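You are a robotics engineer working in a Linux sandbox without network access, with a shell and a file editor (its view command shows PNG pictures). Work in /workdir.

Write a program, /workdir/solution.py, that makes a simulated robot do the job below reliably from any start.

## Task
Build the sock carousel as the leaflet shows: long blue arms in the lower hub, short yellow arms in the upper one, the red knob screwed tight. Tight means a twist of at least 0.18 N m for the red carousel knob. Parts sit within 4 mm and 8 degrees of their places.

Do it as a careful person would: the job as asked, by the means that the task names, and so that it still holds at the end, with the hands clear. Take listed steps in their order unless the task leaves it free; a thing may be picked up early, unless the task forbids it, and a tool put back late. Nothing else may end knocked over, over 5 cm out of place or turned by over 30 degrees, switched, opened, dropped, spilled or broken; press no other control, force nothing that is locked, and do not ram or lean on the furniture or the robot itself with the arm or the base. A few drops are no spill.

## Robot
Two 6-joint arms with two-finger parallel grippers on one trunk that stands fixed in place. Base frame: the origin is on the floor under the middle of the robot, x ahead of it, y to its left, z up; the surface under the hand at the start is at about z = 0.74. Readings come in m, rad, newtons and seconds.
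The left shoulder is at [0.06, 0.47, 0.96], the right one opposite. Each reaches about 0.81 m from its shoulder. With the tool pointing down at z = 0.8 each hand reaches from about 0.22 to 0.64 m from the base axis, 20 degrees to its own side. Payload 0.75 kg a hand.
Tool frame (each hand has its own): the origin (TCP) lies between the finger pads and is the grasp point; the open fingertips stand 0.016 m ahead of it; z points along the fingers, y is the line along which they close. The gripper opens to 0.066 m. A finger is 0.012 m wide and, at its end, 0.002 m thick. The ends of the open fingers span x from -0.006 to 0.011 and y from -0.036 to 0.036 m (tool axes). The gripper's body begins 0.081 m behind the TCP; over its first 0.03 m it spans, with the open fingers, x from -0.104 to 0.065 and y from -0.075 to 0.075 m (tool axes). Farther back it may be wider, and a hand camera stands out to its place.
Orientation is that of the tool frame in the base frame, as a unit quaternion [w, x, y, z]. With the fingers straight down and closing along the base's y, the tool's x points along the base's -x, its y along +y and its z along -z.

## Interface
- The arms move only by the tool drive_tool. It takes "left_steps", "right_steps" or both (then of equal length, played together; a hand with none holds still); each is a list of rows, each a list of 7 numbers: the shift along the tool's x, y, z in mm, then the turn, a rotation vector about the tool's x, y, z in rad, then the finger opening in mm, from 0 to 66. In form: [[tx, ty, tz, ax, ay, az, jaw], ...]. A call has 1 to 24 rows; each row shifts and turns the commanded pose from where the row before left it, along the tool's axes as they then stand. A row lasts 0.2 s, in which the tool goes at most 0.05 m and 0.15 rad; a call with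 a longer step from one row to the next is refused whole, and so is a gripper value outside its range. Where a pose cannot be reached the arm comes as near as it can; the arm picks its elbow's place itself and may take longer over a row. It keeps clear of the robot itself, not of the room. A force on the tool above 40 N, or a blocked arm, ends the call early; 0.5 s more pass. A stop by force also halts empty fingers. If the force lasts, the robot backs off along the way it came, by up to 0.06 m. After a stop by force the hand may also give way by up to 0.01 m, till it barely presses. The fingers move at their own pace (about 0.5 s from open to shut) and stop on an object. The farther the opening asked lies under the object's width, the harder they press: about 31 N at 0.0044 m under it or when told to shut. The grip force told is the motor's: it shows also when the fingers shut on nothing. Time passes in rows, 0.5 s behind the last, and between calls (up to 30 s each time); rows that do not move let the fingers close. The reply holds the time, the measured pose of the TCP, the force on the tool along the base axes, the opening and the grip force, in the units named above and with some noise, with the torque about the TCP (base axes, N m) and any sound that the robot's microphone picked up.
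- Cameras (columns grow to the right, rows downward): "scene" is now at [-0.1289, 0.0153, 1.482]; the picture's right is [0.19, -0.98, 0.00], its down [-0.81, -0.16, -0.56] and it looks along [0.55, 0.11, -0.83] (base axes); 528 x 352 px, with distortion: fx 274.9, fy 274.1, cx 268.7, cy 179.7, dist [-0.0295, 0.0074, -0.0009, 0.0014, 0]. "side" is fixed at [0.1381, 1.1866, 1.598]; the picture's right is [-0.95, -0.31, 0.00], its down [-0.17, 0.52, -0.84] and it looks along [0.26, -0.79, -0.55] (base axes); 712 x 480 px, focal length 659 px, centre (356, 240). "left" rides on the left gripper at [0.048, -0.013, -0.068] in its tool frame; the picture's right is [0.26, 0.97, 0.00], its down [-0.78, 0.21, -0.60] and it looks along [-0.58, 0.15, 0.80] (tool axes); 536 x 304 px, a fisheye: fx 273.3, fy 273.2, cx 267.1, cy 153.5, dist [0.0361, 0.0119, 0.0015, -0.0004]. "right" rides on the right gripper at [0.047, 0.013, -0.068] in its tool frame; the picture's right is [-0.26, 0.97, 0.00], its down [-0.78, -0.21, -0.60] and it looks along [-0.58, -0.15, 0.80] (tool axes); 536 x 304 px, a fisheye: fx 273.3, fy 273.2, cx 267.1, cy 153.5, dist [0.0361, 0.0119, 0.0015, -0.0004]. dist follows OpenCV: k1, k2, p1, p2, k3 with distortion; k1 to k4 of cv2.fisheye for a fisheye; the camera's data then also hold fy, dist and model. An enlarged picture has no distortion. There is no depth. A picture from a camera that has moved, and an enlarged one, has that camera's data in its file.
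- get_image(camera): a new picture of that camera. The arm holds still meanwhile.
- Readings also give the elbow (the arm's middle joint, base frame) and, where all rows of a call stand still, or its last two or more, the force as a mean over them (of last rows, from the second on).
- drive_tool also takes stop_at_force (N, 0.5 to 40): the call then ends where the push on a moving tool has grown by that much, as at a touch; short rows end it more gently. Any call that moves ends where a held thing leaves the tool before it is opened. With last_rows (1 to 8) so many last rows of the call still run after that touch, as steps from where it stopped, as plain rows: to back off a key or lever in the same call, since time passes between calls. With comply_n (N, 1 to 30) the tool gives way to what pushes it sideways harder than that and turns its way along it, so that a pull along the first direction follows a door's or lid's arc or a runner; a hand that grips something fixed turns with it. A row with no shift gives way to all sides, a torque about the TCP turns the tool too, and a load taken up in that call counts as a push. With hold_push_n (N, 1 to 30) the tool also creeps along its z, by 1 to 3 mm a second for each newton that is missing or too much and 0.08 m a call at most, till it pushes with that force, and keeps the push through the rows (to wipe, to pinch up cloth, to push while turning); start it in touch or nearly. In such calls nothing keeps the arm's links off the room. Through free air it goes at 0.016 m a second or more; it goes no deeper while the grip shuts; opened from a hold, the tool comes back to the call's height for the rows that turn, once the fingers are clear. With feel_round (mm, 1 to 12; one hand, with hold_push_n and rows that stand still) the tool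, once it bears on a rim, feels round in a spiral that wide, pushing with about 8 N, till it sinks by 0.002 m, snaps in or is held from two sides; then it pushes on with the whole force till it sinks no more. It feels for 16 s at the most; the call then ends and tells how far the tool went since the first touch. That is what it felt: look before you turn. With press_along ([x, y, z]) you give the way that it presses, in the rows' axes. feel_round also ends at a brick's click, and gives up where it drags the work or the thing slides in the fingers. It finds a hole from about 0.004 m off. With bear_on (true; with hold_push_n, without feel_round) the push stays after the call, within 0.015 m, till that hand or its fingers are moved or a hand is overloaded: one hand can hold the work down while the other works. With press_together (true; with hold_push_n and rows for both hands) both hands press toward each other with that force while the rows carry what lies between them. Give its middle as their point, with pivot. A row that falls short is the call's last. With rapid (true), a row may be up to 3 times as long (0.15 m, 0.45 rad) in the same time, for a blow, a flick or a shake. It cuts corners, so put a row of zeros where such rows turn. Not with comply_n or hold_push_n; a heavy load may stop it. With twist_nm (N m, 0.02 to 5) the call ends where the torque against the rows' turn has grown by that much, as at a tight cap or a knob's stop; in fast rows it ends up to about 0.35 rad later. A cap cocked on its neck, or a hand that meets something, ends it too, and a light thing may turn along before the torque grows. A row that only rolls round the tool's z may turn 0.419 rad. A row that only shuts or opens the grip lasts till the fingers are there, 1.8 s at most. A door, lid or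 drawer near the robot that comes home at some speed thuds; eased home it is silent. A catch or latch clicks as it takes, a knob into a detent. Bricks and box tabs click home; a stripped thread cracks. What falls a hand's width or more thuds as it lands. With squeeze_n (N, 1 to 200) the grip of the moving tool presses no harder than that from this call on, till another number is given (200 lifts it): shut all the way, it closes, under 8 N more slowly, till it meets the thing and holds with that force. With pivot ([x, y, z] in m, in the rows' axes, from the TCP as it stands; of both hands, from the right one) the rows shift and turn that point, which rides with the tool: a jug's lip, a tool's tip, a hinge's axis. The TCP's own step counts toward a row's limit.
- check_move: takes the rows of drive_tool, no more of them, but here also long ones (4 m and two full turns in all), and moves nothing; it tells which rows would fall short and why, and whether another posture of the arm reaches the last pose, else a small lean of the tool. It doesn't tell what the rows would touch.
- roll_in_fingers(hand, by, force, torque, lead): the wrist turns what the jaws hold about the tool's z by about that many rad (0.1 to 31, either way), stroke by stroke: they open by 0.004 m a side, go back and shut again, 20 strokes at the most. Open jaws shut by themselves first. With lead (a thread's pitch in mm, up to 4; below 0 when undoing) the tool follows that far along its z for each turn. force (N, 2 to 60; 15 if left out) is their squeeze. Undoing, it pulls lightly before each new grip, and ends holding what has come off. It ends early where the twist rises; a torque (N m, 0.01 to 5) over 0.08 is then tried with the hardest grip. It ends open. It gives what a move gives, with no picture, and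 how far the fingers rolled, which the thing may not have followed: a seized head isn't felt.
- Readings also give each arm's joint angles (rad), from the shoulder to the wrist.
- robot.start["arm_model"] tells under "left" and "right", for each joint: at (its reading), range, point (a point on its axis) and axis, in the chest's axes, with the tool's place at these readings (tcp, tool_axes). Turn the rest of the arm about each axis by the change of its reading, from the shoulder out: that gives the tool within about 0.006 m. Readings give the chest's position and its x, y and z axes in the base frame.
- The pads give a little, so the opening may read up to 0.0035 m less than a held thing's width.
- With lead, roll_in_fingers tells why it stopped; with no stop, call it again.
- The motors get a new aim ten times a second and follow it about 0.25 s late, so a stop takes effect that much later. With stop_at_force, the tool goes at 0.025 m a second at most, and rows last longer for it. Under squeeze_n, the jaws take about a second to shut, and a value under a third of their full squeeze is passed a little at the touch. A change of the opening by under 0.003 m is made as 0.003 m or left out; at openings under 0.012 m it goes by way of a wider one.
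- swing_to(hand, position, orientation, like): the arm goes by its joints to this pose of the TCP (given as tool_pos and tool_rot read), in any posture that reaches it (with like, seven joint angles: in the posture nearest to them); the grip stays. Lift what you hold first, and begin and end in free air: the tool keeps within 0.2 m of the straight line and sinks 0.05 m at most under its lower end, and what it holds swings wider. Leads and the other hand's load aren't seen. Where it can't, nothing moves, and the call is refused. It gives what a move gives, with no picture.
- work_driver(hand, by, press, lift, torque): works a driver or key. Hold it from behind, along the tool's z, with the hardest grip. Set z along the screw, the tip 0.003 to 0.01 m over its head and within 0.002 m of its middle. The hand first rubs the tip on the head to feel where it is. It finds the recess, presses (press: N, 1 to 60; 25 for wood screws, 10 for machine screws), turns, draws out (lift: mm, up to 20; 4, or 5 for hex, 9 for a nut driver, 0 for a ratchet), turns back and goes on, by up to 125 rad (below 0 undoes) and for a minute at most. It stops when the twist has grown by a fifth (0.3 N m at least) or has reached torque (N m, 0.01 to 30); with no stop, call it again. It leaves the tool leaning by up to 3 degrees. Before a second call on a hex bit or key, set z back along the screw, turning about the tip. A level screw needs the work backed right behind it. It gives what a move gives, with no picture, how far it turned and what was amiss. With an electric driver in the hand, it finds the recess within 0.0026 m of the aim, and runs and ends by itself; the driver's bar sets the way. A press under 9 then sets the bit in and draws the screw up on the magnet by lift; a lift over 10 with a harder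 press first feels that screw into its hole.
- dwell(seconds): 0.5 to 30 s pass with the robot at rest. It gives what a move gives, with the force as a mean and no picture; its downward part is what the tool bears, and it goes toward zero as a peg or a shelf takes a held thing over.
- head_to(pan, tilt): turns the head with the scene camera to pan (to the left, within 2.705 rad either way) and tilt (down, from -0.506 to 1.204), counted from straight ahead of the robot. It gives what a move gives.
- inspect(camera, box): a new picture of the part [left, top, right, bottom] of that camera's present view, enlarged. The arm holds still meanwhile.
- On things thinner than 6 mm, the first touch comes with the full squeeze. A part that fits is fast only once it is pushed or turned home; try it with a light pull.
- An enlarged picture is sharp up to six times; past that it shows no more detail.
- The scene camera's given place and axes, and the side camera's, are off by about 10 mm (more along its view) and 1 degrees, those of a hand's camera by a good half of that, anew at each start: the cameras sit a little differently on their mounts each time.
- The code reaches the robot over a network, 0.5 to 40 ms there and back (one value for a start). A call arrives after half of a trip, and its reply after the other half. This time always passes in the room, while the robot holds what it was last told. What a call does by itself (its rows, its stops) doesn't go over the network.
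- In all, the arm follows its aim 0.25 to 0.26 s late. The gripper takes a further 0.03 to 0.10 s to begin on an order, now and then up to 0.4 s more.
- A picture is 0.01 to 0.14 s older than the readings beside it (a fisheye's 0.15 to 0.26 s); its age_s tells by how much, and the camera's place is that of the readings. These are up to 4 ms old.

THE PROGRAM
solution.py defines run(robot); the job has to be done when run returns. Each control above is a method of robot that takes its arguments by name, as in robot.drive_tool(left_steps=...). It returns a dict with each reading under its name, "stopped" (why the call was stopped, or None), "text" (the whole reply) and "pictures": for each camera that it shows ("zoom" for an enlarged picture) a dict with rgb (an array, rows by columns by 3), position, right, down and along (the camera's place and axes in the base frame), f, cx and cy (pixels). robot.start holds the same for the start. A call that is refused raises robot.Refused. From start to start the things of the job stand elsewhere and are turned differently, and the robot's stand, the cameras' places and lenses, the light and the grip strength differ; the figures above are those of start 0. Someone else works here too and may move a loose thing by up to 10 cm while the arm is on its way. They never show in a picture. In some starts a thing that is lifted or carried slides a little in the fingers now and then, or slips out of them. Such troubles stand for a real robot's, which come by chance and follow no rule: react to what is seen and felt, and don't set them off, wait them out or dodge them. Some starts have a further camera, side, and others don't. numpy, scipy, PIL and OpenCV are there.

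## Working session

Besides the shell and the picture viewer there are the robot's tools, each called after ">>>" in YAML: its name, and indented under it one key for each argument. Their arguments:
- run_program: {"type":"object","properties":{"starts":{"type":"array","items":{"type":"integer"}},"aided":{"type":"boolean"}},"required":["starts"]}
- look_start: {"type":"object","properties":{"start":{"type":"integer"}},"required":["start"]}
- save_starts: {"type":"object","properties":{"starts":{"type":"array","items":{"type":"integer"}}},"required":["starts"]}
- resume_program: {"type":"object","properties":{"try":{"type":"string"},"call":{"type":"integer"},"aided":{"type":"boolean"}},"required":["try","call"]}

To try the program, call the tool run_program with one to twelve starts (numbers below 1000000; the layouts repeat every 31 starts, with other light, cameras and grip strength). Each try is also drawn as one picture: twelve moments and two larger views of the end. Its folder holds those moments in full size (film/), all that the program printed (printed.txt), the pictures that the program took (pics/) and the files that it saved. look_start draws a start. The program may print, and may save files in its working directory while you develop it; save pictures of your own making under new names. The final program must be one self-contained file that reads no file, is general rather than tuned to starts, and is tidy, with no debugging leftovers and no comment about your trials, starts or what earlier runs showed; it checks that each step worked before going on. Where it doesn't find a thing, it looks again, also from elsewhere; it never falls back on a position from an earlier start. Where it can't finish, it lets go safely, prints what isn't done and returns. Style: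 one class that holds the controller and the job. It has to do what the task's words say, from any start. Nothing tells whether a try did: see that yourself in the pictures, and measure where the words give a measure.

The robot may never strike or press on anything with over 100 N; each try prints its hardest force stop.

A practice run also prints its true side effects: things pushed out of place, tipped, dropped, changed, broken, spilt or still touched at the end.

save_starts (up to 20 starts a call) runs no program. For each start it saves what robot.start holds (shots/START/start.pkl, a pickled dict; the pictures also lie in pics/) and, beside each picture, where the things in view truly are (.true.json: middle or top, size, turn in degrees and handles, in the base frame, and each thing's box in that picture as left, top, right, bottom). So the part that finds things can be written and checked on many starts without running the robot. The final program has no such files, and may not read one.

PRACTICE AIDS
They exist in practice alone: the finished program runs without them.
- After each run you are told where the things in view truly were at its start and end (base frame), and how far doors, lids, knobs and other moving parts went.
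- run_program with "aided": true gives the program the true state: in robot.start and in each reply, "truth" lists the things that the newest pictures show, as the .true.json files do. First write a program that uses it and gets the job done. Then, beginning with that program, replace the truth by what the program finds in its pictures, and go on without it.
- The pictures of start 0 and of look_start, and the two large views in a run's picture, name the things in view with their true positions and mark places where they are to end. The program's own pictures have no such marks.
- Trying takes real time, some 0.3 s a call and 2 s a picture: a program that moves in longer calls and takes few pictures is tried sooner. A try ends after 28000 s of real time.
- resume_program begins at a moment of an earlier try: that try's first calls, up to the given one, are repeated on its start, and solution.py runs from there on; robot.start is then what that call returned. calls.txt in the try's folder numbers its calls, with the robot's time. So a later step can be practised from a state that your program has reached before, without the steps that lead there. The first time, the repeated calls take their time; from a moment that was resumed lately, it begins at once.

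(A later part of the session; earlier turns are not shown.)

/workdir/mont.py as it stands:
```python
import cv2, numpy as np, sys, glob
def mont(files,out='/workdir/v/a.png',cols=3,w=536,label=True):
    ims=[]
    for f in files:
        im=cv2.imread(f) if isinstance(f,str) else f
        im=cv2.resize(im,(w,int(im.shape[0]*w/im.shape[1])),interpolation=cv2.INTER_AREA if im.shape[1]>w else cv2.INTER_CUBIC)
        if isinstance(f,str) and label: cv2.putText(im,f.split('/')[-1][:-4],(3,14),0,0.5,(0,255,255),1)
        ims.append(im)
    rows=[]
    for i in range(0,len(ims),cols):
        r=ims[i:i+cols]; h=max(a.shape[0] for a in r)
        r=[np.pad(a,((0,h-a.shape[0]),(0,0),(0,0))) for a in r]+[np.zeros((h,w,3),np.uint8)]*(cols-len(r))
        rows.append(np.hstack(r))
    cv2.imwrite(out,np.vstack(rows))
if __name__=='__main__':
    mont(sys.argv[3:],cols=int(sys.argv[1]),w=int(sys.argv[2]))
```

```bash
cd /workdir/runs && for s in 67 66 75; do echo == $s; awk '/^STEP 19/{p=1} p' 027_start$s/log.txt | grep -E "^(plan|enter| observe| sink| height|confirm|TEXT|PRINT| examine|PUT)|glide.*" | grep -A30 enter | cut -c1-200 | head -48; done
```

```text
== 67
enter left knob cost=1.0 q=[-41.  26.  69.  -2.  60.   4.] fall=0 low=[-41.  27.  75.  -2.  53.   5.]
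 observe [250] True 1.00 0.71 [0.89] part [ 0.1 -0.3 -0.   0.3 -0.5  0. ] work [-6.4  1.7  1.6] [-0.  0. -0.] cam [-6.5 -0.   2.6] sep 0 tip [ 0.2 -5.8 20.9]
 observe [251, 252] True 0.96 0.73 [0.79 0.95] part [-0.3 -0.5  0.  -1.5  0.9  0. ] work [ 6.5 -4.4  0.4] [ 0. -0. -0.] cam [-7.   0.3  2.4] [ 0.6 -1.1  1.9] sep 67 tip [ 2.2  6.8 12.4]
 sink False 4.5 of 8.0 extra calls 9
  glide left [ 446.  122. 1028.] miss [ 0.7 -0.3 -0.6] [-0.  -0.3 -0.2] q [-42.  27.  68.  -1.  61.   4.] F [-0.4, 0.0, -4.9] w 28.3
 observe [254] True 1.00 0.72 [0.88] part [ 0.1 -0.1  0.  -0.1 -0.1 -0. ] work [ 0.2 -1.4 -0. ] [-0. -0. -0.] cam [-0.1 -3.2  1.7] sep 0 tip [ 0.7  1.  28.1]
 observe [255, 256] True 0.96 0.66 [0.88 0.82] part [-0.2 -0.3  0.3  0.1 -0.  -0. ] work [-1.3  0.1  0.4] [-0. -0. -0.] cam [-0.2 -3.1  1.5] [-7.4 -2.2  4.1] sep 99 tip [ 0.9  0.3 10.5]
 sink False 1.5 of 4.8 extra calls 9
  glide left [ 445.  119. 1028.] miss [ 0.4  0.  -1.5] [-0.1 -0.2 -0. ] q [-42.  25.  70.  -1.  57.   3.] F [-0.2, -0.3, -5.1] w 28.3
 observe [258] False 0.97 0.44 [0.81] part [ 0.5  0.6  0.4  1.5 -1.   0. ] work [ 3.7 -5.5 -4.5] [ 0. -0.  0.] cam [-5.7  0.1  4.1] sep 0 tip [-1.8 -0.3 29.3]
 observe [259] True 0.96 0.54 [0.78] part [ 0.1 -0.1  0.3  0.5 -0.4  0. ] work [3.3 4.1 4.2] [-0.  0. -0.] cam [-2.1 -0.8  3. ] sep 0 tip [-7.2  1.1 26.9]
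  glide left [ 449.  125. 1027.] miss [ 0.7 -0.9 -0.9] [-0.1 -0.1 -0.1] q [-41.  26.  69.  -2.  60.   4.] F [-7.7, 6.7, -4.3] w 28.3
 observe [260, 261] True 0.93 0.63 [0.83 0.81] part [-0. -0.  0.  0. -0. -0.] work [ 2.  -7.3 -0.8] [-0.  0. -0.] cam [-1.9 -0.3  1.4] [-6.6 -1.6  2.4] sep 58 tip [6.1 3.7 7.9]
 sink True 7.1 of 6.8 extra calls 0
 sink True 0.2 of 4.0 extra calls 0
TEXT 1490 drive_tool heard: thud
  glide left [ 434.  133. 1054.] miss [ 0.7  0.5 -1.2] [-0.2 -0.1 -0. ] q [-41.  23.  68.  -2.  64.   4.] F [-1.0, -0.5, -4.6] w 39.3
 height 262 knob None [0.   0.98] cam [ 3.9 -5.8  6.9]
 height 263 knob None [0.  0.9] cam [ 8.9 -0.3  5.1]
 height 264 knob None [0.   0.96] cam [ 3.8 -5.7  6.8]
confirm knob False
PRINT Setback: the knob is not in its place. ['run_knob_down', 'set_knob', 'leave_in_place', 'miss']
 height 270 knob None [0.   0.96] cam [-7.1 -5.6  2.3]
 height 271 knob None [0.  0.9] cam [-2.6 -0.4  1.3]
 height 272 knob None [0.   0.96] cam [-7.2 -5.6  2.8]
confirm knob False
 examine 273 knob 1.00 [ 711.5 -351.2  751.3] hd 122 tilt 66
 examine 274 knob 0.95 [ 710.2 -358.2  752.1] hd 94 tilt 69
 examine 276 knob 0.98 [ 709.8 -358.1  751.3] hd 77 tilt 70
plan knob [ 710. -358.  751.] None 1.5s
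PRINT Setback: the knob cannot be taken. ['run_knob_down', 'set_knob', 'onto_rod', 'fetch', 'pick_up']
== 66
enter left knob cost=1.0 q=[-43.  25.  69.  -1.  61.   2.] fall=0 low=[-43.  27.  75.  -1.  54.   2.]
 observe [217] False 0.98 0.48 [0.79] part [ 0.7  0.8 -0.5  3.3 -1.   0. ] work [ 4.  -0.2  1.9] [0. 0. 0.] cam [-2.6  1.7 -0.2] sep 0 tip [ 1.7  0.3 22.1]
 observe [218] True 0.98 0.56 [0.81] part [ 0.4 -0.1 -0.3  0.8 -0.3  0. ] work [-1.5  4.   5. ] [ 0. -0. -0.] cam [0.1 1.6 1.2] sep 0 tip [-1.5 -3.8 16.2]
  glide left [ 429.  121. 1030.] miss [-0.1  1.  -1.4] [-0.   0.2  0.1] q [-43.  24.  71.  -1.  59.   2.] F [8.4, -7.6, 2.4] w 28.7
 observe [219, 220] False 0.95 0.46 [0.8  0.73] part [ 0.   0.   0.2  0.3 -0.1  0. ] work [-1.5 -5.3  1.5] [0. 0. 0.] cam [-0.3  1.8  2.1] [-3.4  0.4  2.1] sep 66 tip [ 0.7  1.2 11.7]
 observe [221] True 0.97 0.57 [0.81] part [ 0.   0.   0.2  0.1 -0.  -0. ] work [2.  3.4 3. ] [-0. -0.  0.] cam [0.1 1.3 1.1] sep 0 tip [-2.9  1.6  9.6]
  glide left [ 431.  124. 1038.] miss [ 0.3 -0.4 -0.2] [-0.   0.1 -0. ] q [-43.  23.  72.  -1.  59.   3.] F [0.9, -1.1, -5.1] w 28.7
 observe [224] True 1.00 0.80 [0.95] part [ 0.1 -1.1  0.3 -3.   0.9  0. ] work [-2.8 -8.9 -5.3] [-0.  0.  0.] cam [ 1.2 -2.5  1.7] sep 0 tip [ 8.9  0.4 34.9]
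  glide left [ 429.  115. 1028.] miss [-1.2 -1.5  0.5] [ 0.1 -0.  -0.2] q [-44.  27.  66.  -0.  65.   2.] F [-7.7, 7.2, -3.7] w 28.7
 observe [225, 226] True 0.92 0.62 [0.83 0.81] part [ 0.2  0.8  0.1  2.2 -0.6  0. ] work [-9.2  0.5 -0.9] [-0.  0.  0.] cam [ 1.2 -1.4 -1.8] [-2.6 -0.   1.4] sep 103 tip [ 3.5 -6.8  8.1]
 sink False -1.8 of 5.9 extra calls 9
  glide left [ 420.  114. 1032.] miss [-0.3  0.7 -1. ] [-0.   0.1 -0. ] q [-45.  27.  66.   0.  66.   0.] F [1.1, -0.6, -5.1] w 28.7
 observe [228] False 0.94 0.51 [0.79] part [ 0.4  0.3  0.2  2.  -0.9  0. ] work [-11.3   1.6  -1.2] [ 0.  0. -0.] cam [-1.4  0.9  1.4] sep 0 tip [-1.2 -0.4 29.2]
 observe [229] False 0.88 0.35 [0.67] part [ 0.4 -0.1 -0.2  0.  -0.4  0. ] work [-7.4 14.3  2.8] [0. 0. 0.] cam [-0.1 -0.7  0.7] sep 0 tip [-1.  -0.9 30.9]
 observe [230] False 0.98 0.43 [0.79] part [ 0.5  0.6  0.1  2.9 -1.1  0. ] work [-12.8   1.8  -0.8] [ 0. -0. -0.] cam [-1.1  1.3  1.6] sep 0 tip [-1.  -0.1 32.8]
 observe [231] False 0.93 0.51 [0.77] part [ 0.4  0.  -0.3 -0.3 -0.3 -0. ] work [-7.7 13.3  2.7] [-0.  0.  0.] cam [ 0.1 -0.8  0.9] sep 0 tip [-1.2 -0.9 34. ]
  glide left [ 421.  113. 1044.] miss [-0.1  0.1  0.5] [ 0.  0. -0.] q [-45.  26.  65.   0.  67.   0.] F [-2.5, 3.0, -4.5] w 28.7
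PRINT Setback: the knob does not go in. ['run_knob_down', 'set_knob', 'onto_rod', 'enter']
  glide left [ 420.  114. 1047.] miss [ 0.4 -0.1  0.3] [-0.  -0.1  0. ] q [-45.  26.  65.   0.  68.   0.] F [-2.6, 1.5, -4.6] w 28.7
  glide left [463. 483. 788.] miss [0.2 0.2 0.8] [-0.1  0.1  0. ] q [ 12.  45.  89. -24.  60. 132.] F [2.9, 0.5, 2.8] w 28.4
 sink False 9.8 of 15.0 extra calls -1
  glide left [471. 503. 825.] miss [ 0.2 -1.2  1.2] [-0.3  0.2  0.1] q [ 15.  43.  84. -22.  68. 131.] F [-0.4, -0.2, -5.1] w 39.6
PUT knob [464. 480. 751.] tilt 1
 examine 238 knob 0.96 [462.6 478.4 749.8] hd -0 tilt 0
plan knob [463. 478. 750.] ('left', 'left', (20, 25, 6), (20, 25, 6), 'room 8.0 cost 3', array([ 13.,  44.,  94., -31.,  53., 125.])) 0.7s
  glide left [463. 483. 799.] miss [0.3 0.3 0.5] [-0.1 -0.1 -0. ] q [ 14.  41.  94. -30.  56. 123.] F [-6.5, -2.0, 3.2] w 48.5
  glide left [464. 483. 822.] miss [0.8 0.7 0.9] [-0.2  0.2  0.1] q [ 14.  38.  93. -29.  59. 121.] F [-1.0, -0.3, -6.2] w 28.4
enter left knob cost=1.0 q=[-44.  25.  69.  -0.  61.   1.] fall=0 low=[-44.  26.  75.  -0.  54.   1.]
 observe [242] True 1.00 0.69 [0.88] part [ 0.4 -0.7  0.2  0.3 -0.4  0. ] work [-0.9  2.4  1.1] [-0. -0.  0.] cam [-1.7  1.   1.2] sep 0 tip [-0.3 -1.5 20.3]
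  glide left [ 429.  118. 1027.] miss [-0.1  0.2 -2.2] [0.2 0.3 0.1] q [-44.  24.  71.  -0.  59.   1.] F [7.1, -8.5, 2.5] w 28.4
 observe [243, 244] True 0.93 0.65 [0.78 0.88] part [ 0.  -0.3  0.1  0.6  0.  -0. ] work [ 3.8 -1.2 -0.2] [-0.  0. -0.] cam [-2.3  0.4  1.4] [ 1.4 -0.7  0.7] sep 58 tip [-3.3  4.1 11.8]
 sink False 1.2 of 4.6 extra calls 9
  glide left [ 433.  116. 1031.] miss [ 0.1 -0.4 -0.8] [-0.2  0.3  0.1] q [-43.  23.  73.  -1.  56.   2.] F [0.4, -0.8, -4.6] w 28.4
 observe [246] True 0.98 0.85 [0.93] part [ 0.4  0.  -0.  -0.5 -0.7 -0. ] work [-0.5 -0.7 -0.7] [-0. -0. -0.] cam [ 1.  -1.6  0. ] sep 0 tip [ 1.2 -1.4 29.2]
  glide left [ 433.  115. 1026.] miss [ 0.5 -1.1  0.3] [ 0.  -0.1 -0.1] q [-43.  26.  69.  -1.  61.   1.] F [-7.5, 6.5, -3.9] w 28.4
 observe [247, 248] True 0.98 0.67 [0.93 0.81] part [ 0.  -0.8  0.3 -0.4 -0.   0. ] work [-6.9 -0.6 -0.1] [ 0. -0. -0.] cam [ 0.4 -1.9 -1.5] [-2.8  1.9  2.3] sep 91 tip [ 5.7 -4.7  7.8]
 sink False -1.3 of 4.7 extra calls 9
  glide left [ 425.  114. 1031.] miss [ 0.4 -0.2 -3.3] [-0.   0.3  0. ] q [-44.  25.  69.  -0.  62.   0.] F [-0.5, -0.4, -4.5] w 28.4
 observe [250] False 0.96 0.46 [0.8] part [ 0.4  0.2 -0.   1.8 -1.   0. ] work [-9.5 -0.2 -2.7] [ 0. -0. -0.] cam [-1.3  1.   2.1] sep 0 tip [-1.   0.9 31.5]
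 observe [251] True 0.98 0.59 [0.82] part [ 0.4  0.2  0.2  1.  -1.1  0. ] work [1.9 9.6 4.7] [-0.  0.  0.] cam [0.1 0.3 1.8] sep 0 tip [-9. -5. 29.]
 observe [252, 253] True 0.96 0.53 [0.79 0.85] part [ 0.  -0.4  0.3  0.3  0.   0. ] work [ 9.6 10.6 -1.7] [-0.  0.  0.] cam [-1.4  1.7  1.9] [-2.9  1.3  2.1] sep 52 tip [-14.5   1.4   5.4]
 sink True 6.1 of 5.6 extra calls 0
 sink True 3.5 of 4.0 extra calls 0
TEXT 1548 drive_tool heard: thud
  glide left [ 421.  152. 1046.] miss [ 0.4 -0.4 -1.6] [ 0.   0.2 -0.2] q [-41.  18.  76.  -2.  60.   4.] F [1.2, -1.6, -4.8] w 39.6
 height 254 knob None [0.   0.38] cam [ 1.7  8.6 11.7]
 height 255 knob None [0.   0.93] cam [ 6.  21.9  2.8]
 height 256 knob None [0.   0.38] cam [ 2.  11.7 10.4]
== 75
enter left knob cost=1.0 q=[-53.  27.  69.   4.  59. -10.] fall=0 low=[-53.  28.  75.   4.  52. -10.]
 observe [256] False 0.61 0.51 [0.57] part [-0.7 -1.9  0.3 -6.  -0.4 -0. ] work [4.3 2.8 3. ] [0. 0. 0.] cam [-4.  -0.4 -1.4] sep 0 tip [ 0.6  0.4 27.1]
 observe [257] False 0.59 0.46 [0.54] part [-0.7 -0.4  0.1 -1.  -0.4 -0. ] work [ 2.7 -1.8  1.1] [-0.  0.  0.] cam [ 0.2 -1.7 -1.4] sep 0 tip [ 1.   2.7 27.1]
 observe [258] True 0.58 0.56 [0.57] part [-0.7 -1.8 -0.  -5.9 -0.4 -0. ] work [4.7 3.5 2. ] [-0. -0. -0.] cam [-3.5 -0.9 -1.4] sep 0 tip [ 7.2  1.2 24.8]
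  glide left [ 383.   62. 1020.] miss [-0.1 -0.2  1.4] [-0.1  0.1  0. ] q [-53.  23.  76.   5.  49. -10.] F [6.4, -9.5, 1.5] w 28.5
 observe [259, 260] False 0.49 0.77 [0.59 0.6 ] part [-0.  -2.6  0.5 -6.8  0.  -0. ] work [ 8.3  2.3 -2.7] [ 0. -0.  0.] cam [-4.9 -1.8 -1.7] [ 0.3 -0.8  0.3] sep 65 tip [-0.  -3.7 12. ]
  glide left [ 382.   63. 1025.] miss [-0.7  1.   0. ] [-0.  0. -0.] q [-53.  23.  76.   6.  50. -11.] F [0.9, -0.7, -5.5] w 28.5
 observe [262] False 0.40 0.86 [0.61] part [ -0.   -5.6   2.2 -21.2   0.   -0. ] work [-1.1  0.2  0.1] [-0. -0. -0.] cam [-0.5  0.6  0.8] sep 0 tip [ 0.2 -5.  29.8]
 observe [263] True 0.57 0.86 [0.68] part [ 0.   0.4  0.  -0.2 -0.  -0. ] work [-8.9 -0.7  0.9] [ 0. -0. -0.] cam [-4.  -1.1 -1.4] sep 0 tip [-6.8  7.3 30.7]
  glide left [ 373.   62. 1021.] miss [-0.9  0.6  0.9] [-0.1  0.1 -0.2] q [-54.  22.  78.   6.  49. -12.] F [5.3, -6.1, -0.3] w 28.5
 observe [264, 265] True 0.56 0.83 [0.72 0.59] part [ 0.   0.5 -0.2  1.2 -0.   0. ] work [-1.4  0.4  0.1] [-0.  0.  0.] cam [-4.8 -2.1 -0.9] [-0.1  2.1 -2.9] sep 103 tip [ 0.4 -0.1 11.5]
 sink False 1.6 of 5.3 extra calls 9
  glide left [ 373.   63. 1026.] miss [ 0.6 -0.2 -1.6] [-0.1 -0.3  0.1] q [-54.  21.  79.   6.  48. -12.] F [0.8, 0.0, -4.6] w 28.1
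 observe [267] True 0.60 0.78 [0.66] part [-0.8 -0.5 -0.1  0.1 -0.1  0. ] work [ 3.4 -0.7 -0.8] [ 0.  0. -0.] cam [ 1.2 -1.8  0.2] sep 0 tip [ 0.8 -1.4 33.1]
  glide left [ 376.   61. 1020.] miss [ 0.9  0.1 -1.5] [ 0.1 -0.1 -0. ] q [-54.  23.  76.   6.  52. -12.] F [-4.6, 7.2, -4.5] w 28.1
 observe [268, 269] True 0.58 0.71 [0.61 0.66] part [-0.  -2.3  0.7 -6.5  0.  -0. ] work [-1.1 -5.9 -1.2] [ 0.  0. -0.] cam [-1.9 -0.  -3.5] [ 0.2 -3.4 -2.7] sep 59 tip [-6.9 -5.9  8.7]
  glide left [ 374.   55. 1018.] miss [ 0.5 -0.4 -0.4] [ 0.1  0.1 -0.1] q [-55.  21.  82.  10.  41. -16.] F [6.5, -8.8, 1.7] w 28.1
 observe [270, 271] True 0.59 0.59 [0.64 0.55] part [ 0.   0.1 -0.4 -0.  -0.  -0. ] work [1.7 0.6 2.3] [-0.  0.  0.] cam [ 0.2 -3.7 -3.3] [-2.2 -1.5 -0.7] sep 61 tip [-0.6 -1.7  6.8]
 sink True 5.0 of 7.8 extra calls 0
 sink True 0.7 of 4.0 extra calls 0
TEXT 1588 drive_tool heard: thud, thud
  glide left [ 353.   77. 1045.] miss [ 0.2 -0.2  0.1] [-0.1 -0.2  0.1] q [-56.  14.  87.  10.  43. -16.] F [4.9, -7.9, 0.9] w 39.5
 height 272 knob None [0.   0.97] cam [-3.4 -4.5 -1. ]
 height 273 knob None [0. 1.] cam [ 1.8  1.1 -0.3]
 height 274 knob None [0.   0.92] cam [-3.4 -4.3 -1.1]
confirm knob False
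PRINT Setback: the knob is not in its place. ['run_knob_down', 'set_knob', 'leave_in_place', 'miss']
 height 280 knob None [0.   0.96] cam [-3.8 -4.1 -1. ]
 height 281 knob None [0. 1.] cam [ 2.4  1.4 -0.3]
 height 282 knob None [0.   0.92] cam [-3.5 -4.3 -0.8]
confirm knob False
--
enter left knob cost=5.0 q=[-48.  17. 112.  24. -28. -20.] fall=0 low=[-48.  22. 114.  19. -35. -14.]
 observe [290] True 0.94 0.59 [0.84] part [-2.   0.   0.5 -0.9  4.2 -0. ] work [-7.4  0.7 -2.1] [ 0.  0. -0.] cam [-5.5 -1.4 -0.6] sep 0 tip [ 2.4  5.8 28.7]
  glide left [ 366.   61. 1016.] miss [ 0.2  0.4 -1.8] [ 0.1 -0.1  0. ] q [-49.  18. 115.  16. -36. -12.] F [1.3, -1.8, 4.1] w 28.1
 observe [291, 292] True 0.96 0.49 [0.8  0.69] part [ 0.5  0.  -0.1  0.  -1.9  0. ] work [-4.2 -3.3  1.6] [ 0.  0. -0.] cam [-5.5 -0.8 -2.6] [-3.1 -3.5 -1.9] sep 62 tip [-1.5  7.1  6.7]
 sink False 2.3 of 5.2 extra calls 9
  glide left [ 363.   57. 1022.] miss [-0.6 -0.   1.3] [-0.2 -0.1 -0.1] q [-50.  18. 115.  16. -37. -12.] F [-0.2, 0.4, -6.7] w 28.1
 observe [294] True 0.92 0.51 [0.69] part [ 1.1 -0.2 -0.1 -0.9 -3.6  0. ] work [ 4.1 -1.   2.2] [-0.  0.  0.] cam [-0.9 -6.3 -0.5] sep 0 tip [ 3.  -1.2 24.3]
  glide left [ 366.   57. 1021.] miss [-1.7 -0.4  0. ] [-0.1  0.2 -0.1] q [-49.  16. 111.  25. -25. -20.] F [-0.5, -0.7, -7.1] w 28.1
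 observe [295, 296] True 0.94 0.53 [0.73 0.81] part [-1.3 -0.   0.  -0.1  5.3 -0. ] work [-9.2  0.2 -1.9] [-0.  0.  0.] cam [-0.1 -5.  -3.5] [-7.3 -1.5 -2.7] sep 96 tip [2.  5.7 9.4]
  glide left [ 356.   58. 1018.] miss [-1.3 -0.2  0.8] [0.1 0.1 0. ] q [-51.  17. 115.  15. -34. -11.] F [5.5, -6.2, -2.5] w 28.5
 observe [297, 298] True 0.95 0.76 [0.85 0.93] part [ 0.8  0.  -0.3  0.  -0.2 -0. ] work [12.   0.7 -1.8] [-0. -0. -0.] cam [-7.7 -2.8 -4.8] [-1.9 -5.9 -2.4] sep 89 tip [ -5.8 -12.6  10.1]
 sink True 3.3 of 5.3 extra calls 1
 sink True 3.0 of 4.0 extra calls 0
  glide left [344. 103. 998.] miss [-1.8 -0.4 -0.2] [ 0.1  0.4 -0.2] q [-47.  14. 125.  19. -43. -12.] F [5.1, -5.5, -2.9] w 39.5
 height 299 knob 7.4 [0.89 0.89] cam [-7.3 -6.7 -3.6]
confirm knob True
```

```bash
cd /workdir/runs/027_start67 && python3 ../../mont.py 4 400 251_obs.jpg 252_obs.jpg 255_obs.jpg 256_obs.jpg 260_obs.jpg 261_obs.jpg ../027_start66/252_obs.jpg ../027_start66/253_obs.jpg ../027_start75/264_obs.jpg ../027_start75/265_obs.jpg ../027_start75/270_obs.jpg ../027_start75/271_obs.jpg
```

```text
(no output)
```

View /workdir/v/a.png

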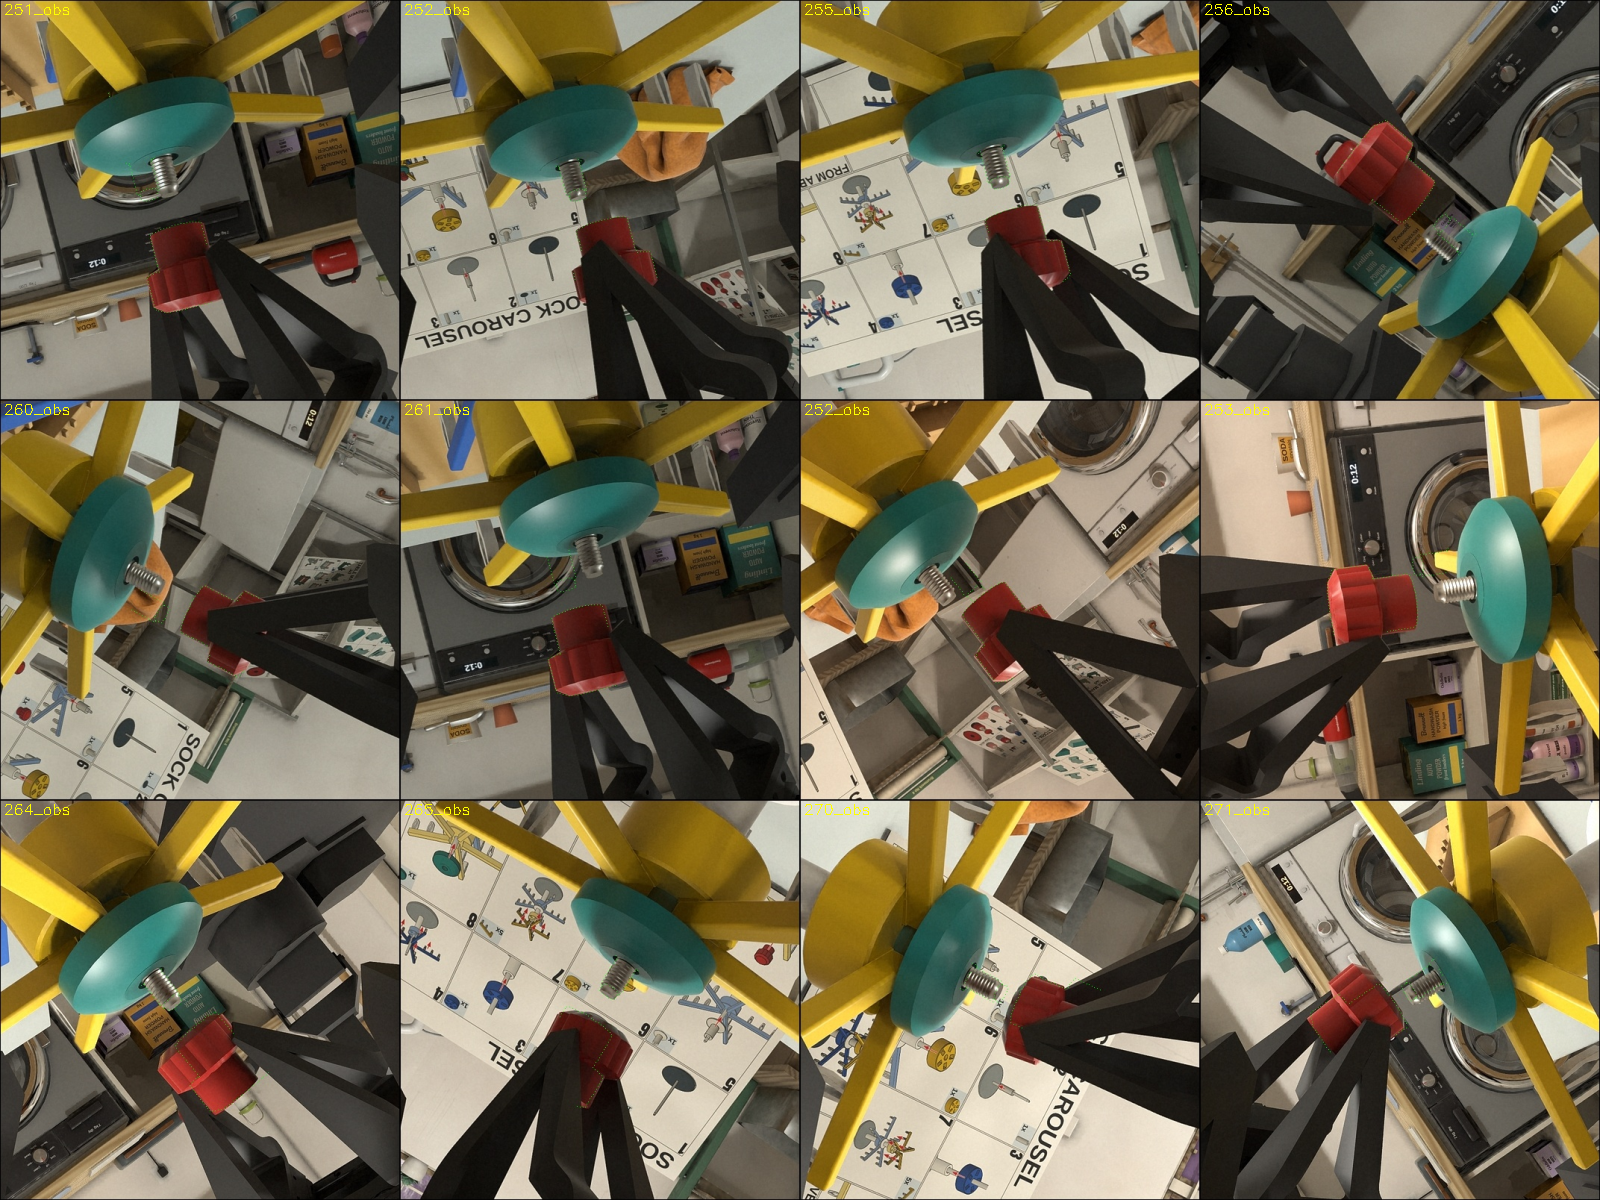

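```bash
cd /workdir/runs && for s in 49 65; do echo == $s; awk -v k=$([ $s = 49 ] && echo 12 || echo 14) '$0 ~ "^STEP "k{p=1} p' 027_start$s/log.txt | grep -vE "^  creep" | cut -c1-230 | head -52; done
```

```text
== 49
STEP 12 arm 1 of the yellow hub
 examine 121 yellow arm 0.73 [ 560.8 -199.7  773. ] hd -0 tilt 1
plan yellow arm [ 561. -200.  773.] ('right', 'left', (46, 4.7, -45, 180, b'\x00\x00\x00\x00\x00\x00\xf0?\x00\x00\x00\x00\x00\x00\x00\x00\x00\x00\x00\x00\x00\x00\x00\x00\x00\x00\x00\x00\x00\x00\x00\x00\x00\x00\x00\x00\x00\x00\x00\
 locate 123 arm 0.69 55 [ 560.96 -199.64  772.96] [ 0.12  0.11  0.   -0.    0.   -0.27]
  glide right [ 598. -200.  806.] miss [ 0.8 -0.6 -1.8] [-0.3  0.2  0.2] q [ 34.  54.  75. -63.  26. -93.] F [-8.9, -5.0, 2.9] w 28.1
  jaw right (0, 200) 7.0 32.9 [-0.1  0.1 -0.1]
  glide right [ 597. -201.  827.] miss [1.1 0.6 3.6] [0.3 0.4 0.2] q [ 34.  52.  75. -63.  27. -93.] F [2.5, 1.8, -5.1] w 7.0
meeting [ 47.  23.  96. -29.  32. 138.] [ 428. -150.  930.] 0.4s
 locate 125 arm 0.91 55 [ 420.46 -185.91  945.67] [ 0.16  0.93  1.02  1.4   1.43 -1.53]
  glide left [ 429. -105.  934.] miss [ 0.8  0.4 -1.5] [-0.2 -0.1 -0.2] q [-46.  59.  50. -72.  43.  98.] F [-10.9, 10.4, 0.6] w 27.8
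  jaw left (0, 200) 11.4 32.8 [-0.2 -0.9  0.1]
  glide left [427. -88. 962.] miss [ 0.4  1.  -1.6] [-0.1  0.1  0. ] q [-46.  53.  56. -72.  42.  97.] F [10.5, -10.1, -2.2] w 27.6
PRINT Setback: the yellow arm was missed. ['add_arm', 'fetch', 'hand_over', 'take']
  glide right [ 470. -463.  781.] miss [ 0.8 -0.4  0.1] [ 0.3 -0.1 -0.2] q [-19.  43. 107.  71.  46.  40.] F [-6.4, 1.5, 4.0] w 7.0
 sink False 8.9 of 15.0 extra calls -1
  glide right [ 469. -463.  816.] miss [ 1.  -1.   2.7] [-0.5 -0.2  0. ] q [-19.  38. 107.  66.  49.  48.] F [7.8, -2.3, -6.2] w 17.7
PUT yellow arm [ 447. -495.  766.] tilt 0
 locate 126 foot 0.59 23 [437.21 105.34 740.22] [-2.18 -7.21  0.22  0.08  0.01 -0.  ]
 find_turn 127 [0.35 0.98 0.53 0.72 0.97 0.95] [69.5  0.3  0.1 70.5 70.9 71.4]
 examine 129 yellow arm 0.73 [ 560.3 -239.6  773. ] hd -1 tilt 1
plan yellow arm [ 560. -240.  773.] ('right', 'left', (46, 4.7, -45, 180, b'\x00\x00\x00\x00\x00\x00\xf0?\x00\x00\x00\x00\x00\x00\x00\x00\x00\x00\x00\x00\x00\x00\x00\x00\x00\x00\x00\x00\x00\x00\x00\x00\x00\x00\x00\x00\x00\x00\x00\
 locate 131 arm 0.77 76 [ 560.55 -239.74  773.02] [ 0.26 -0.1   0.   -0.01 -0.   -0.01]
  glide right [ 597. -240.  806.] miss [ 0.3  0.1 -0.8] [ 0.1  0.1 -0.1] q [ 30.  51.  81. -72.  23. -87.] F [-7.2, -5.1, 4.5] w 27.8
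  jaw right (0, 200) 7.0 33.1 [0.6 0.2 0.4]
  glide right [ 598. -239.  829.] miss [-0.4  0.9  1.4] [ 0.4 -0.  -0. ] q [ 30.  49.  81. -68.  24. -91.] F [1.5, 0.3, -5.0] w 7.0
PRINT Setback: the yellow arm cannot be handed over. ['add_arm', 'fetch', 'hand_over', 'meeting']
  glide right [ 471. -538.  786.] miss [-0.9  0.6  1.6] [-0.  -0.1 -0.4] q [  0.  66.  55. -21.  99. -25.] F [-4.9, -0.5, 2.5] w 6.8
 sink True 13.4 of 15.0 extra calls 0
TEXT 826 drive_tool heard: thud
  glide right [ 502. -521.  809.] miss [ 1.5  0.1 -0. ] [-0.1 -0.  -0.2] q [  2.  70.  42. -21. 108. -27.] F [-15.3, -1.6, 1.3] w 17.7
PUT yellow arm [ 504. -520.  762.] tilt 0
 locate 132 foot 0.70 48 [437.36 105.7  740.12] [ 0.16  0.36  0.12  0.09 -0.01 -0.  ]
 find_turn 133 [0.32 0.95 0.54 0.73 0.99 1.  ] [70.6  0.1  0.2 70.5 70.9 71.4]
 examine 135 yellow arm 0.06 [ 468.5 -628.2  732.9] hd 40 tilt 3
PRINT Setback: the yellow arm is not where it was. ['add_arm', 'fetch', 'examine_or_miss', 'miss']
 locate 137 foot 0.70 48 [437.11 105.78 740.2 ] [-0.09  0.44  0.2   0.07 -0.01 -0.  ]
 find_turn 138 [0.32 0.99 0.52 0.73 1.   1.  ] [71.   0.3  0.3 70.4 70.9 71.4]
 examine 140 yellow arm 0.54 [ 333.6 -549.   760.9] hd 8 tilt 8
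 examine 141 yellow arm 0.16 [ 452.2 -588.3  740. ] hd 177 tilt 91
 examine 143 yellow arm 0.00 [485.1 309.6 767. ] hd -152 tilt 0
 examine 145 yellow arm 0.80 [ 560.8 -279.4  773.9] hd -0 tilt 0
 examine 147 yellow arm 0.99 [ 559.4 -319.2  773.5] hd -0 tilt 0
 examine 149 yellow arm 0.93 [ 559.6 -318.6  773.7] hd -0 tilt 2
plan yellow arm [ 560. -319.  774.] None 12.3s
PRINT Setback: the yellow arm cannot be taken. ['add_arm', 'fetch', 'pick_up']
FAILED Traceback (most recent call last):
  File "/workdir/exp.py", line 104, in go
    log('STEP',k,step[0]); b.persist(*step[1:]); b.checkpoint(k)
                           ~~~~~~~~~^^^^^^^^^^^
  File "/workdir/core.py", line 2399, in persist
    raise RuntimeError("too many setbacks")
RuntimeError: too many setbacks
== 65
STEP 14 arm 3 of the yellow hub
 examine 159 yellow arm 0.81 [ 587.5 -252.   772.9] hd 4 tilt 1
plan yellow arm [ 588. -252.  773.] ('right', 'left', (46, 4.7, -45, 180, b'\x00\x00\x00\x00\x00\x00\xf0?\x00\x00\x00\x00\x00\x00\x00\x00\x00\x00\x00\x00\x00\x00\x00\x00\x00\x00\x00\x00\x00\x00\x00\x00\x00\x00\x00\x00\x00\x00\x00\
 locate 161 arm 0.94 116 [ 587.64 -251.91  772.92] [ 0.15  0.13  0.    0.   -0.   -0.32]
  glide right [ 624. -249.  806.] miss [-0.   0.2  0.6] [-0.2 -0.2  0.2] q [ 26.  53.  77. -67.  16. -98.] F [-6.3, -3.1, 3.9] w 28.0
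  jaw right (0, 200) 7.0 32.2 [0.4 0.7 0.2]
  glide right [ 625. -249.  829.] miss [1.  0.3 0.7] [ 0.1  0.1 -0. ] q [  26.   51.   77.  -57.   19. -108.] F [0.7, -0.3, -5.5] w 7.0
PRINT Setback: the yellow arm cannot be handed over. ['add_arm', 'fetch', 'hand_over', 'meeting']
  glide right [ 467. -538.  787.] miss [-0.5  1.  -0.4] [0.1 0.  0.4] q [  0.  65.  58. -21.  98. -26.] F [-9.3, -0.1, 4.1] w 6.7
 sink True 15.0 of 15.0 extra calls 0
TEXT 1003 drive_tool heard: thud, thud, thud
  glide right [ 498. -521.  808.] miss [ 0.3  0.2 -1.6] [0.2 0.1 0.1] q [  2.  69.  44. -20. 107. -27.] F [-12.7, -1.8, 2.2] w 17.9
PUT yellow arm [ 500. -520.  760.] tilt 0
 locate 162 foot 0.70 35 [439.44 131.45 740.28] [-4.02 -7.93  0.28  0.06  0.02  0.  ]
 find_turn 163 [0.26 0.9  0.98 0.44 0.94 0.71] [65.6 65.4 64.6 65.7 64.6 63.5]
 find_turn 165 [0.74 0.76 0.91] [61.4 61.8 60.8]
 examine 167 yellow arm 0.95 [ 448.1 -496.3  759.9] hd 60 tilt 2
plan yellow arm [ 448. -496.  760.] ('right', 'right', (38, 4.7, 60, 180, b'\x00\x00\x00\x00\x00\x00\xf0?\x00\x00\x00\x00\x00\x00\x00\x00\x00\x00\x00\x00\x00\x00\x00\x00\x00\x00\x00\x00\x00\x00\x00\x00\x00\x00\x00\x00\x00\x00\x00\
 locate 169 arm 0.77 60 [ 448.14 -496.3   759.85] [ 0.02 -0.08 -0.   -0.01  0.   -0.15]
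  glide right [ 471. -457.  796.] miss [ 1.4 -0.3  1.2] [-0.3  0.1 -0.1] q [ 18.  67.  60. -35. 100. 148.] F [-8.9, -1.9, 3.6] w 28.0
  jaw right (0, 200) 7.0 32.2 [ 0.2  0.  -0.2]
  glide right [ 473. -456.  819.] miss [1.2 1.  2.6] [ 0.1  0.2 -0.1] q [ 18.  64.  61. -36. 102. 147.] F [9.8, 3.1, -6.0] w 7.0
enter right yellow arm cost=20.0 heading=-83.0 q=[ 42.  55.  42.  59.  57. -78.] low=[ 42.  57.  47.  63.  53. -86.] slot=3 turn=0.0
 observe [170] True 0.66 0.83 [0.79] part [ 2.1 -0.  -6.   0.  -7.1  0. ] work [ 5.6  4.1 -2. ] [-1.3 -0.5  0.1] cam [ 3.3  3.9 -0.2] sep 0 tip [ 4.8 -4.  22.5]
  glide right [450.  70. 991.] miss [ 1.1  0.4 -0.6] [ 0.  -0.1 -0.1] q [ 41.  55.  48.  70.  53. -92.] F [1.5, 1.1, 3.5] w 6.7
 observe [171, 172] True 0.86 0.90 [0.91 0.87] part [ 0.9 -0.   2.5 -0.   6.8  0. ] work [0.2 0.1 1.6] [-0.6 -0.4  0.1] cam [2.9 4.  1.6] [2.2 3.9 1.4] sep 56 tip [-0.6  1.5  8.6]
  glide right [449.  72. 995.] miss [-0.1 -1.3  1. ] [0.1 0.1 0.1] q [ 43.  55.  42.  58.  54. -82.] F [-3.3, -2.2, -3.8] w 6.7
 observe [173, 174] True 0.80 0.91 [0.89 0.86] part [-0.   0.  -1.1 -0.   0.2 -0. ] work [ 0.4 -0.7 -1.3] [-0.  -0.2  0.1] cam [2.2 2.8 0.2] [ 3.2  3.4 -0.4] sep 67 tip [2.4 0.1 6.8]
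 sink True 8.0 of 9.2 extra calls 0
 observe [175] True 0.80 0.94 [0.92] part [-0.8 -0.   2.9 -0.   3.1  0. ] work [ 0.  0. -0.] [ 0.3 -0.4  0. ] cam [ 2.9  3.2 -0.2] sep 0 tip [-2.1  0.3 -2.1]
  glide right [449.  71. 996.] miss [ 2.  0. -0.] [ 0.2 -0.   0. ] q [ 43.  54.  45.  59.  52. -84.] F [0.2, 1.4, -5.0] w 6.7
 observe [176] True 0.96 0.82 [0.88] part [ 0.9  0.  -2.3  0.  -3.1 -0. ] work [-1.6  0.1  1. ] [-0.5 -0.  -0.7] cam [0.6 3.1 1.4] sep 0 tip [-0.1  3.2 25.2]
  glide right [447.  71. 995.] miss [1.3 1.6 4.2] [ 0.2 -0.5 -0.6] q [ 43.  54.  46.  59.  52. -83.] F [-6.9, -7.0, -1.4] w 6.7
 observe [177, 178] True 0.80 0.87 [0.85 0.85] part [ 1.  -0.  -0.4  0.  -0.1  0. ] work [ 1.8 -0.2 -0.6] [ 0.1 -0.2  0.5] cam [2.  2.7 1.3] [3.1 3.4 0.1] sep 79 tip [-1.7  2.  15.7]
 sink True 9.9 of 7.5 extra calls 0
 observe [179] False 0.06 0.94 [0.82] part [-1.5  0.  10.8 -0.  15.1 -0. ] work [ 0. -0. -0.] [ 1.2  0.6 -0.1] cam [3.4 2.7 0.6] sep 0 tip [-6.6  0.1  2.7]
  glide right [ 449.   72. 1000.] miss [1.  0.  0.6] [0.4 0.  0.2] q [ 43.  54.  43.  58.  53. -82.] F [-0.1, 1.1, -5.5] w 6.7
 observe [180] True 0.94 0.88 [0.9] part [ 0.4  0.  -0.7  0.   0.1 -0. ] work [ 0.1 -0.4 -0.5] [-0.7  1.7  3.8] cam [2.8 2.8 0.3] sep 0 tip [ 1.5  0.2 25.9]
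  glide right [453.  74. 997.] miss [ 0.9 -0.  -0.4] [-0.2  0.   0. ] q [ 42.  59.  34.  54.  60. -79.] F [-11.1, -10.4, -2.2] w 6.7
 observe [181, 182] True 0.77 0.90 [0.86 0.87] part [-0.2  0.  -0.3  0.  -0.  -0. ] work [-1.1 -0.9  0.3] [ 0.2  0.2 -0.1] cam [ 2.4  2.1 -0. ] [1.4 1.2 0.3] sep 63 tip [-0.2  1.2  5.2]
 sink True 3.8 of 7.6 extra calls 0
 observe [183] True 0.98 0.79 [0.87] part [ 0.1 -0.   0.1 -0.   0.   0. ] work [-0.  0. -0.] [-0.2 -0.3 -0.1] cam [0.6 1.1 0.4] sep 0 tip [ 0.1  1.4 -2.5]
  glide right [ 453.   74. 1003.] miss [ 0.8 -0.5 -1. ] [ 0.4 -0.   0.2] q [ 42.  59.  32.  53.  61. -77.] F [0.0, 0.9, -5.0] w 6.7
PRINT Setback: the yellow arm does not go in. ['add_arm', 'insert', 'enter']
  glide right [ 452.   73. 1010.] miss [ 0.3 -0.4 -0.5] [ 0.1  0.1 -0. ] q [ 42.  59.  32.  53.  61. -77.] F [-4.6, -4.1, -3.3] w 6.7
 refused swing_to it found no way there; nothing moved
 refused right [ 12.  14.  83.  -0.  34. -31.] -> [-17.  34. 128. -58. -49.  18.] [ 462. -461.  831.] room 50 other [-65.  22.  87.  41.  57. -86.]
 refused swing_to it found no way there; nothing moved
 refused right [ 12.  14.  83.  -0.  34. -31.] -> [ -2.  24. 106. -29.  -7.  -7.] [ 582. -479.  940.] room 60 other [-65.  22.  87.  41.  57. -86.]
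  glide right [ 462. -461.  793.] miss [0.6 0.4 0.9] [-0.  -0.4 -0.2] q [-17.  42. 127. -53. -52.  11.] F [-3.6, 1.4, 7.1] w 6.7
 sink False 9.4 of 15.0 extra calls -1
  glide right [ 425. -483.  807.] miss [-2.3 -0.3  3.3] [ 0.3 -0.1 -0.3] q [-25.  38. 132. -60. -55.  10.] F [5.3, -1.9, -7.6] w 17.6
```

```bash
cd /workdir/runs/027_start49 && ls | grep -E "^1[23]" | tr '\n' ' '; python3 ../../mont.py 3 520 125_arm.jpg 135_exam.jpg 136_exam.jpg 140_exam.jpg 141_exam.jpg film/$(ls film | sed -n 10p)
```

```text
120_conf.jpg 121_exam.jpg 122_exam.jpg 123_arm.jpg 125_arm.jpg 126_foot.jpg 127_turn.jpg 128_turn.jpg 129_exam.jpg 130_exam.jpg 131_arm.jpg 132_foot.jpg 133_turn.jpg 134_turn.jpg 135_exam.jpg 136_exam.jpg 137_foot.jpg 138_turn.jpg 139_turn.jpg 
```

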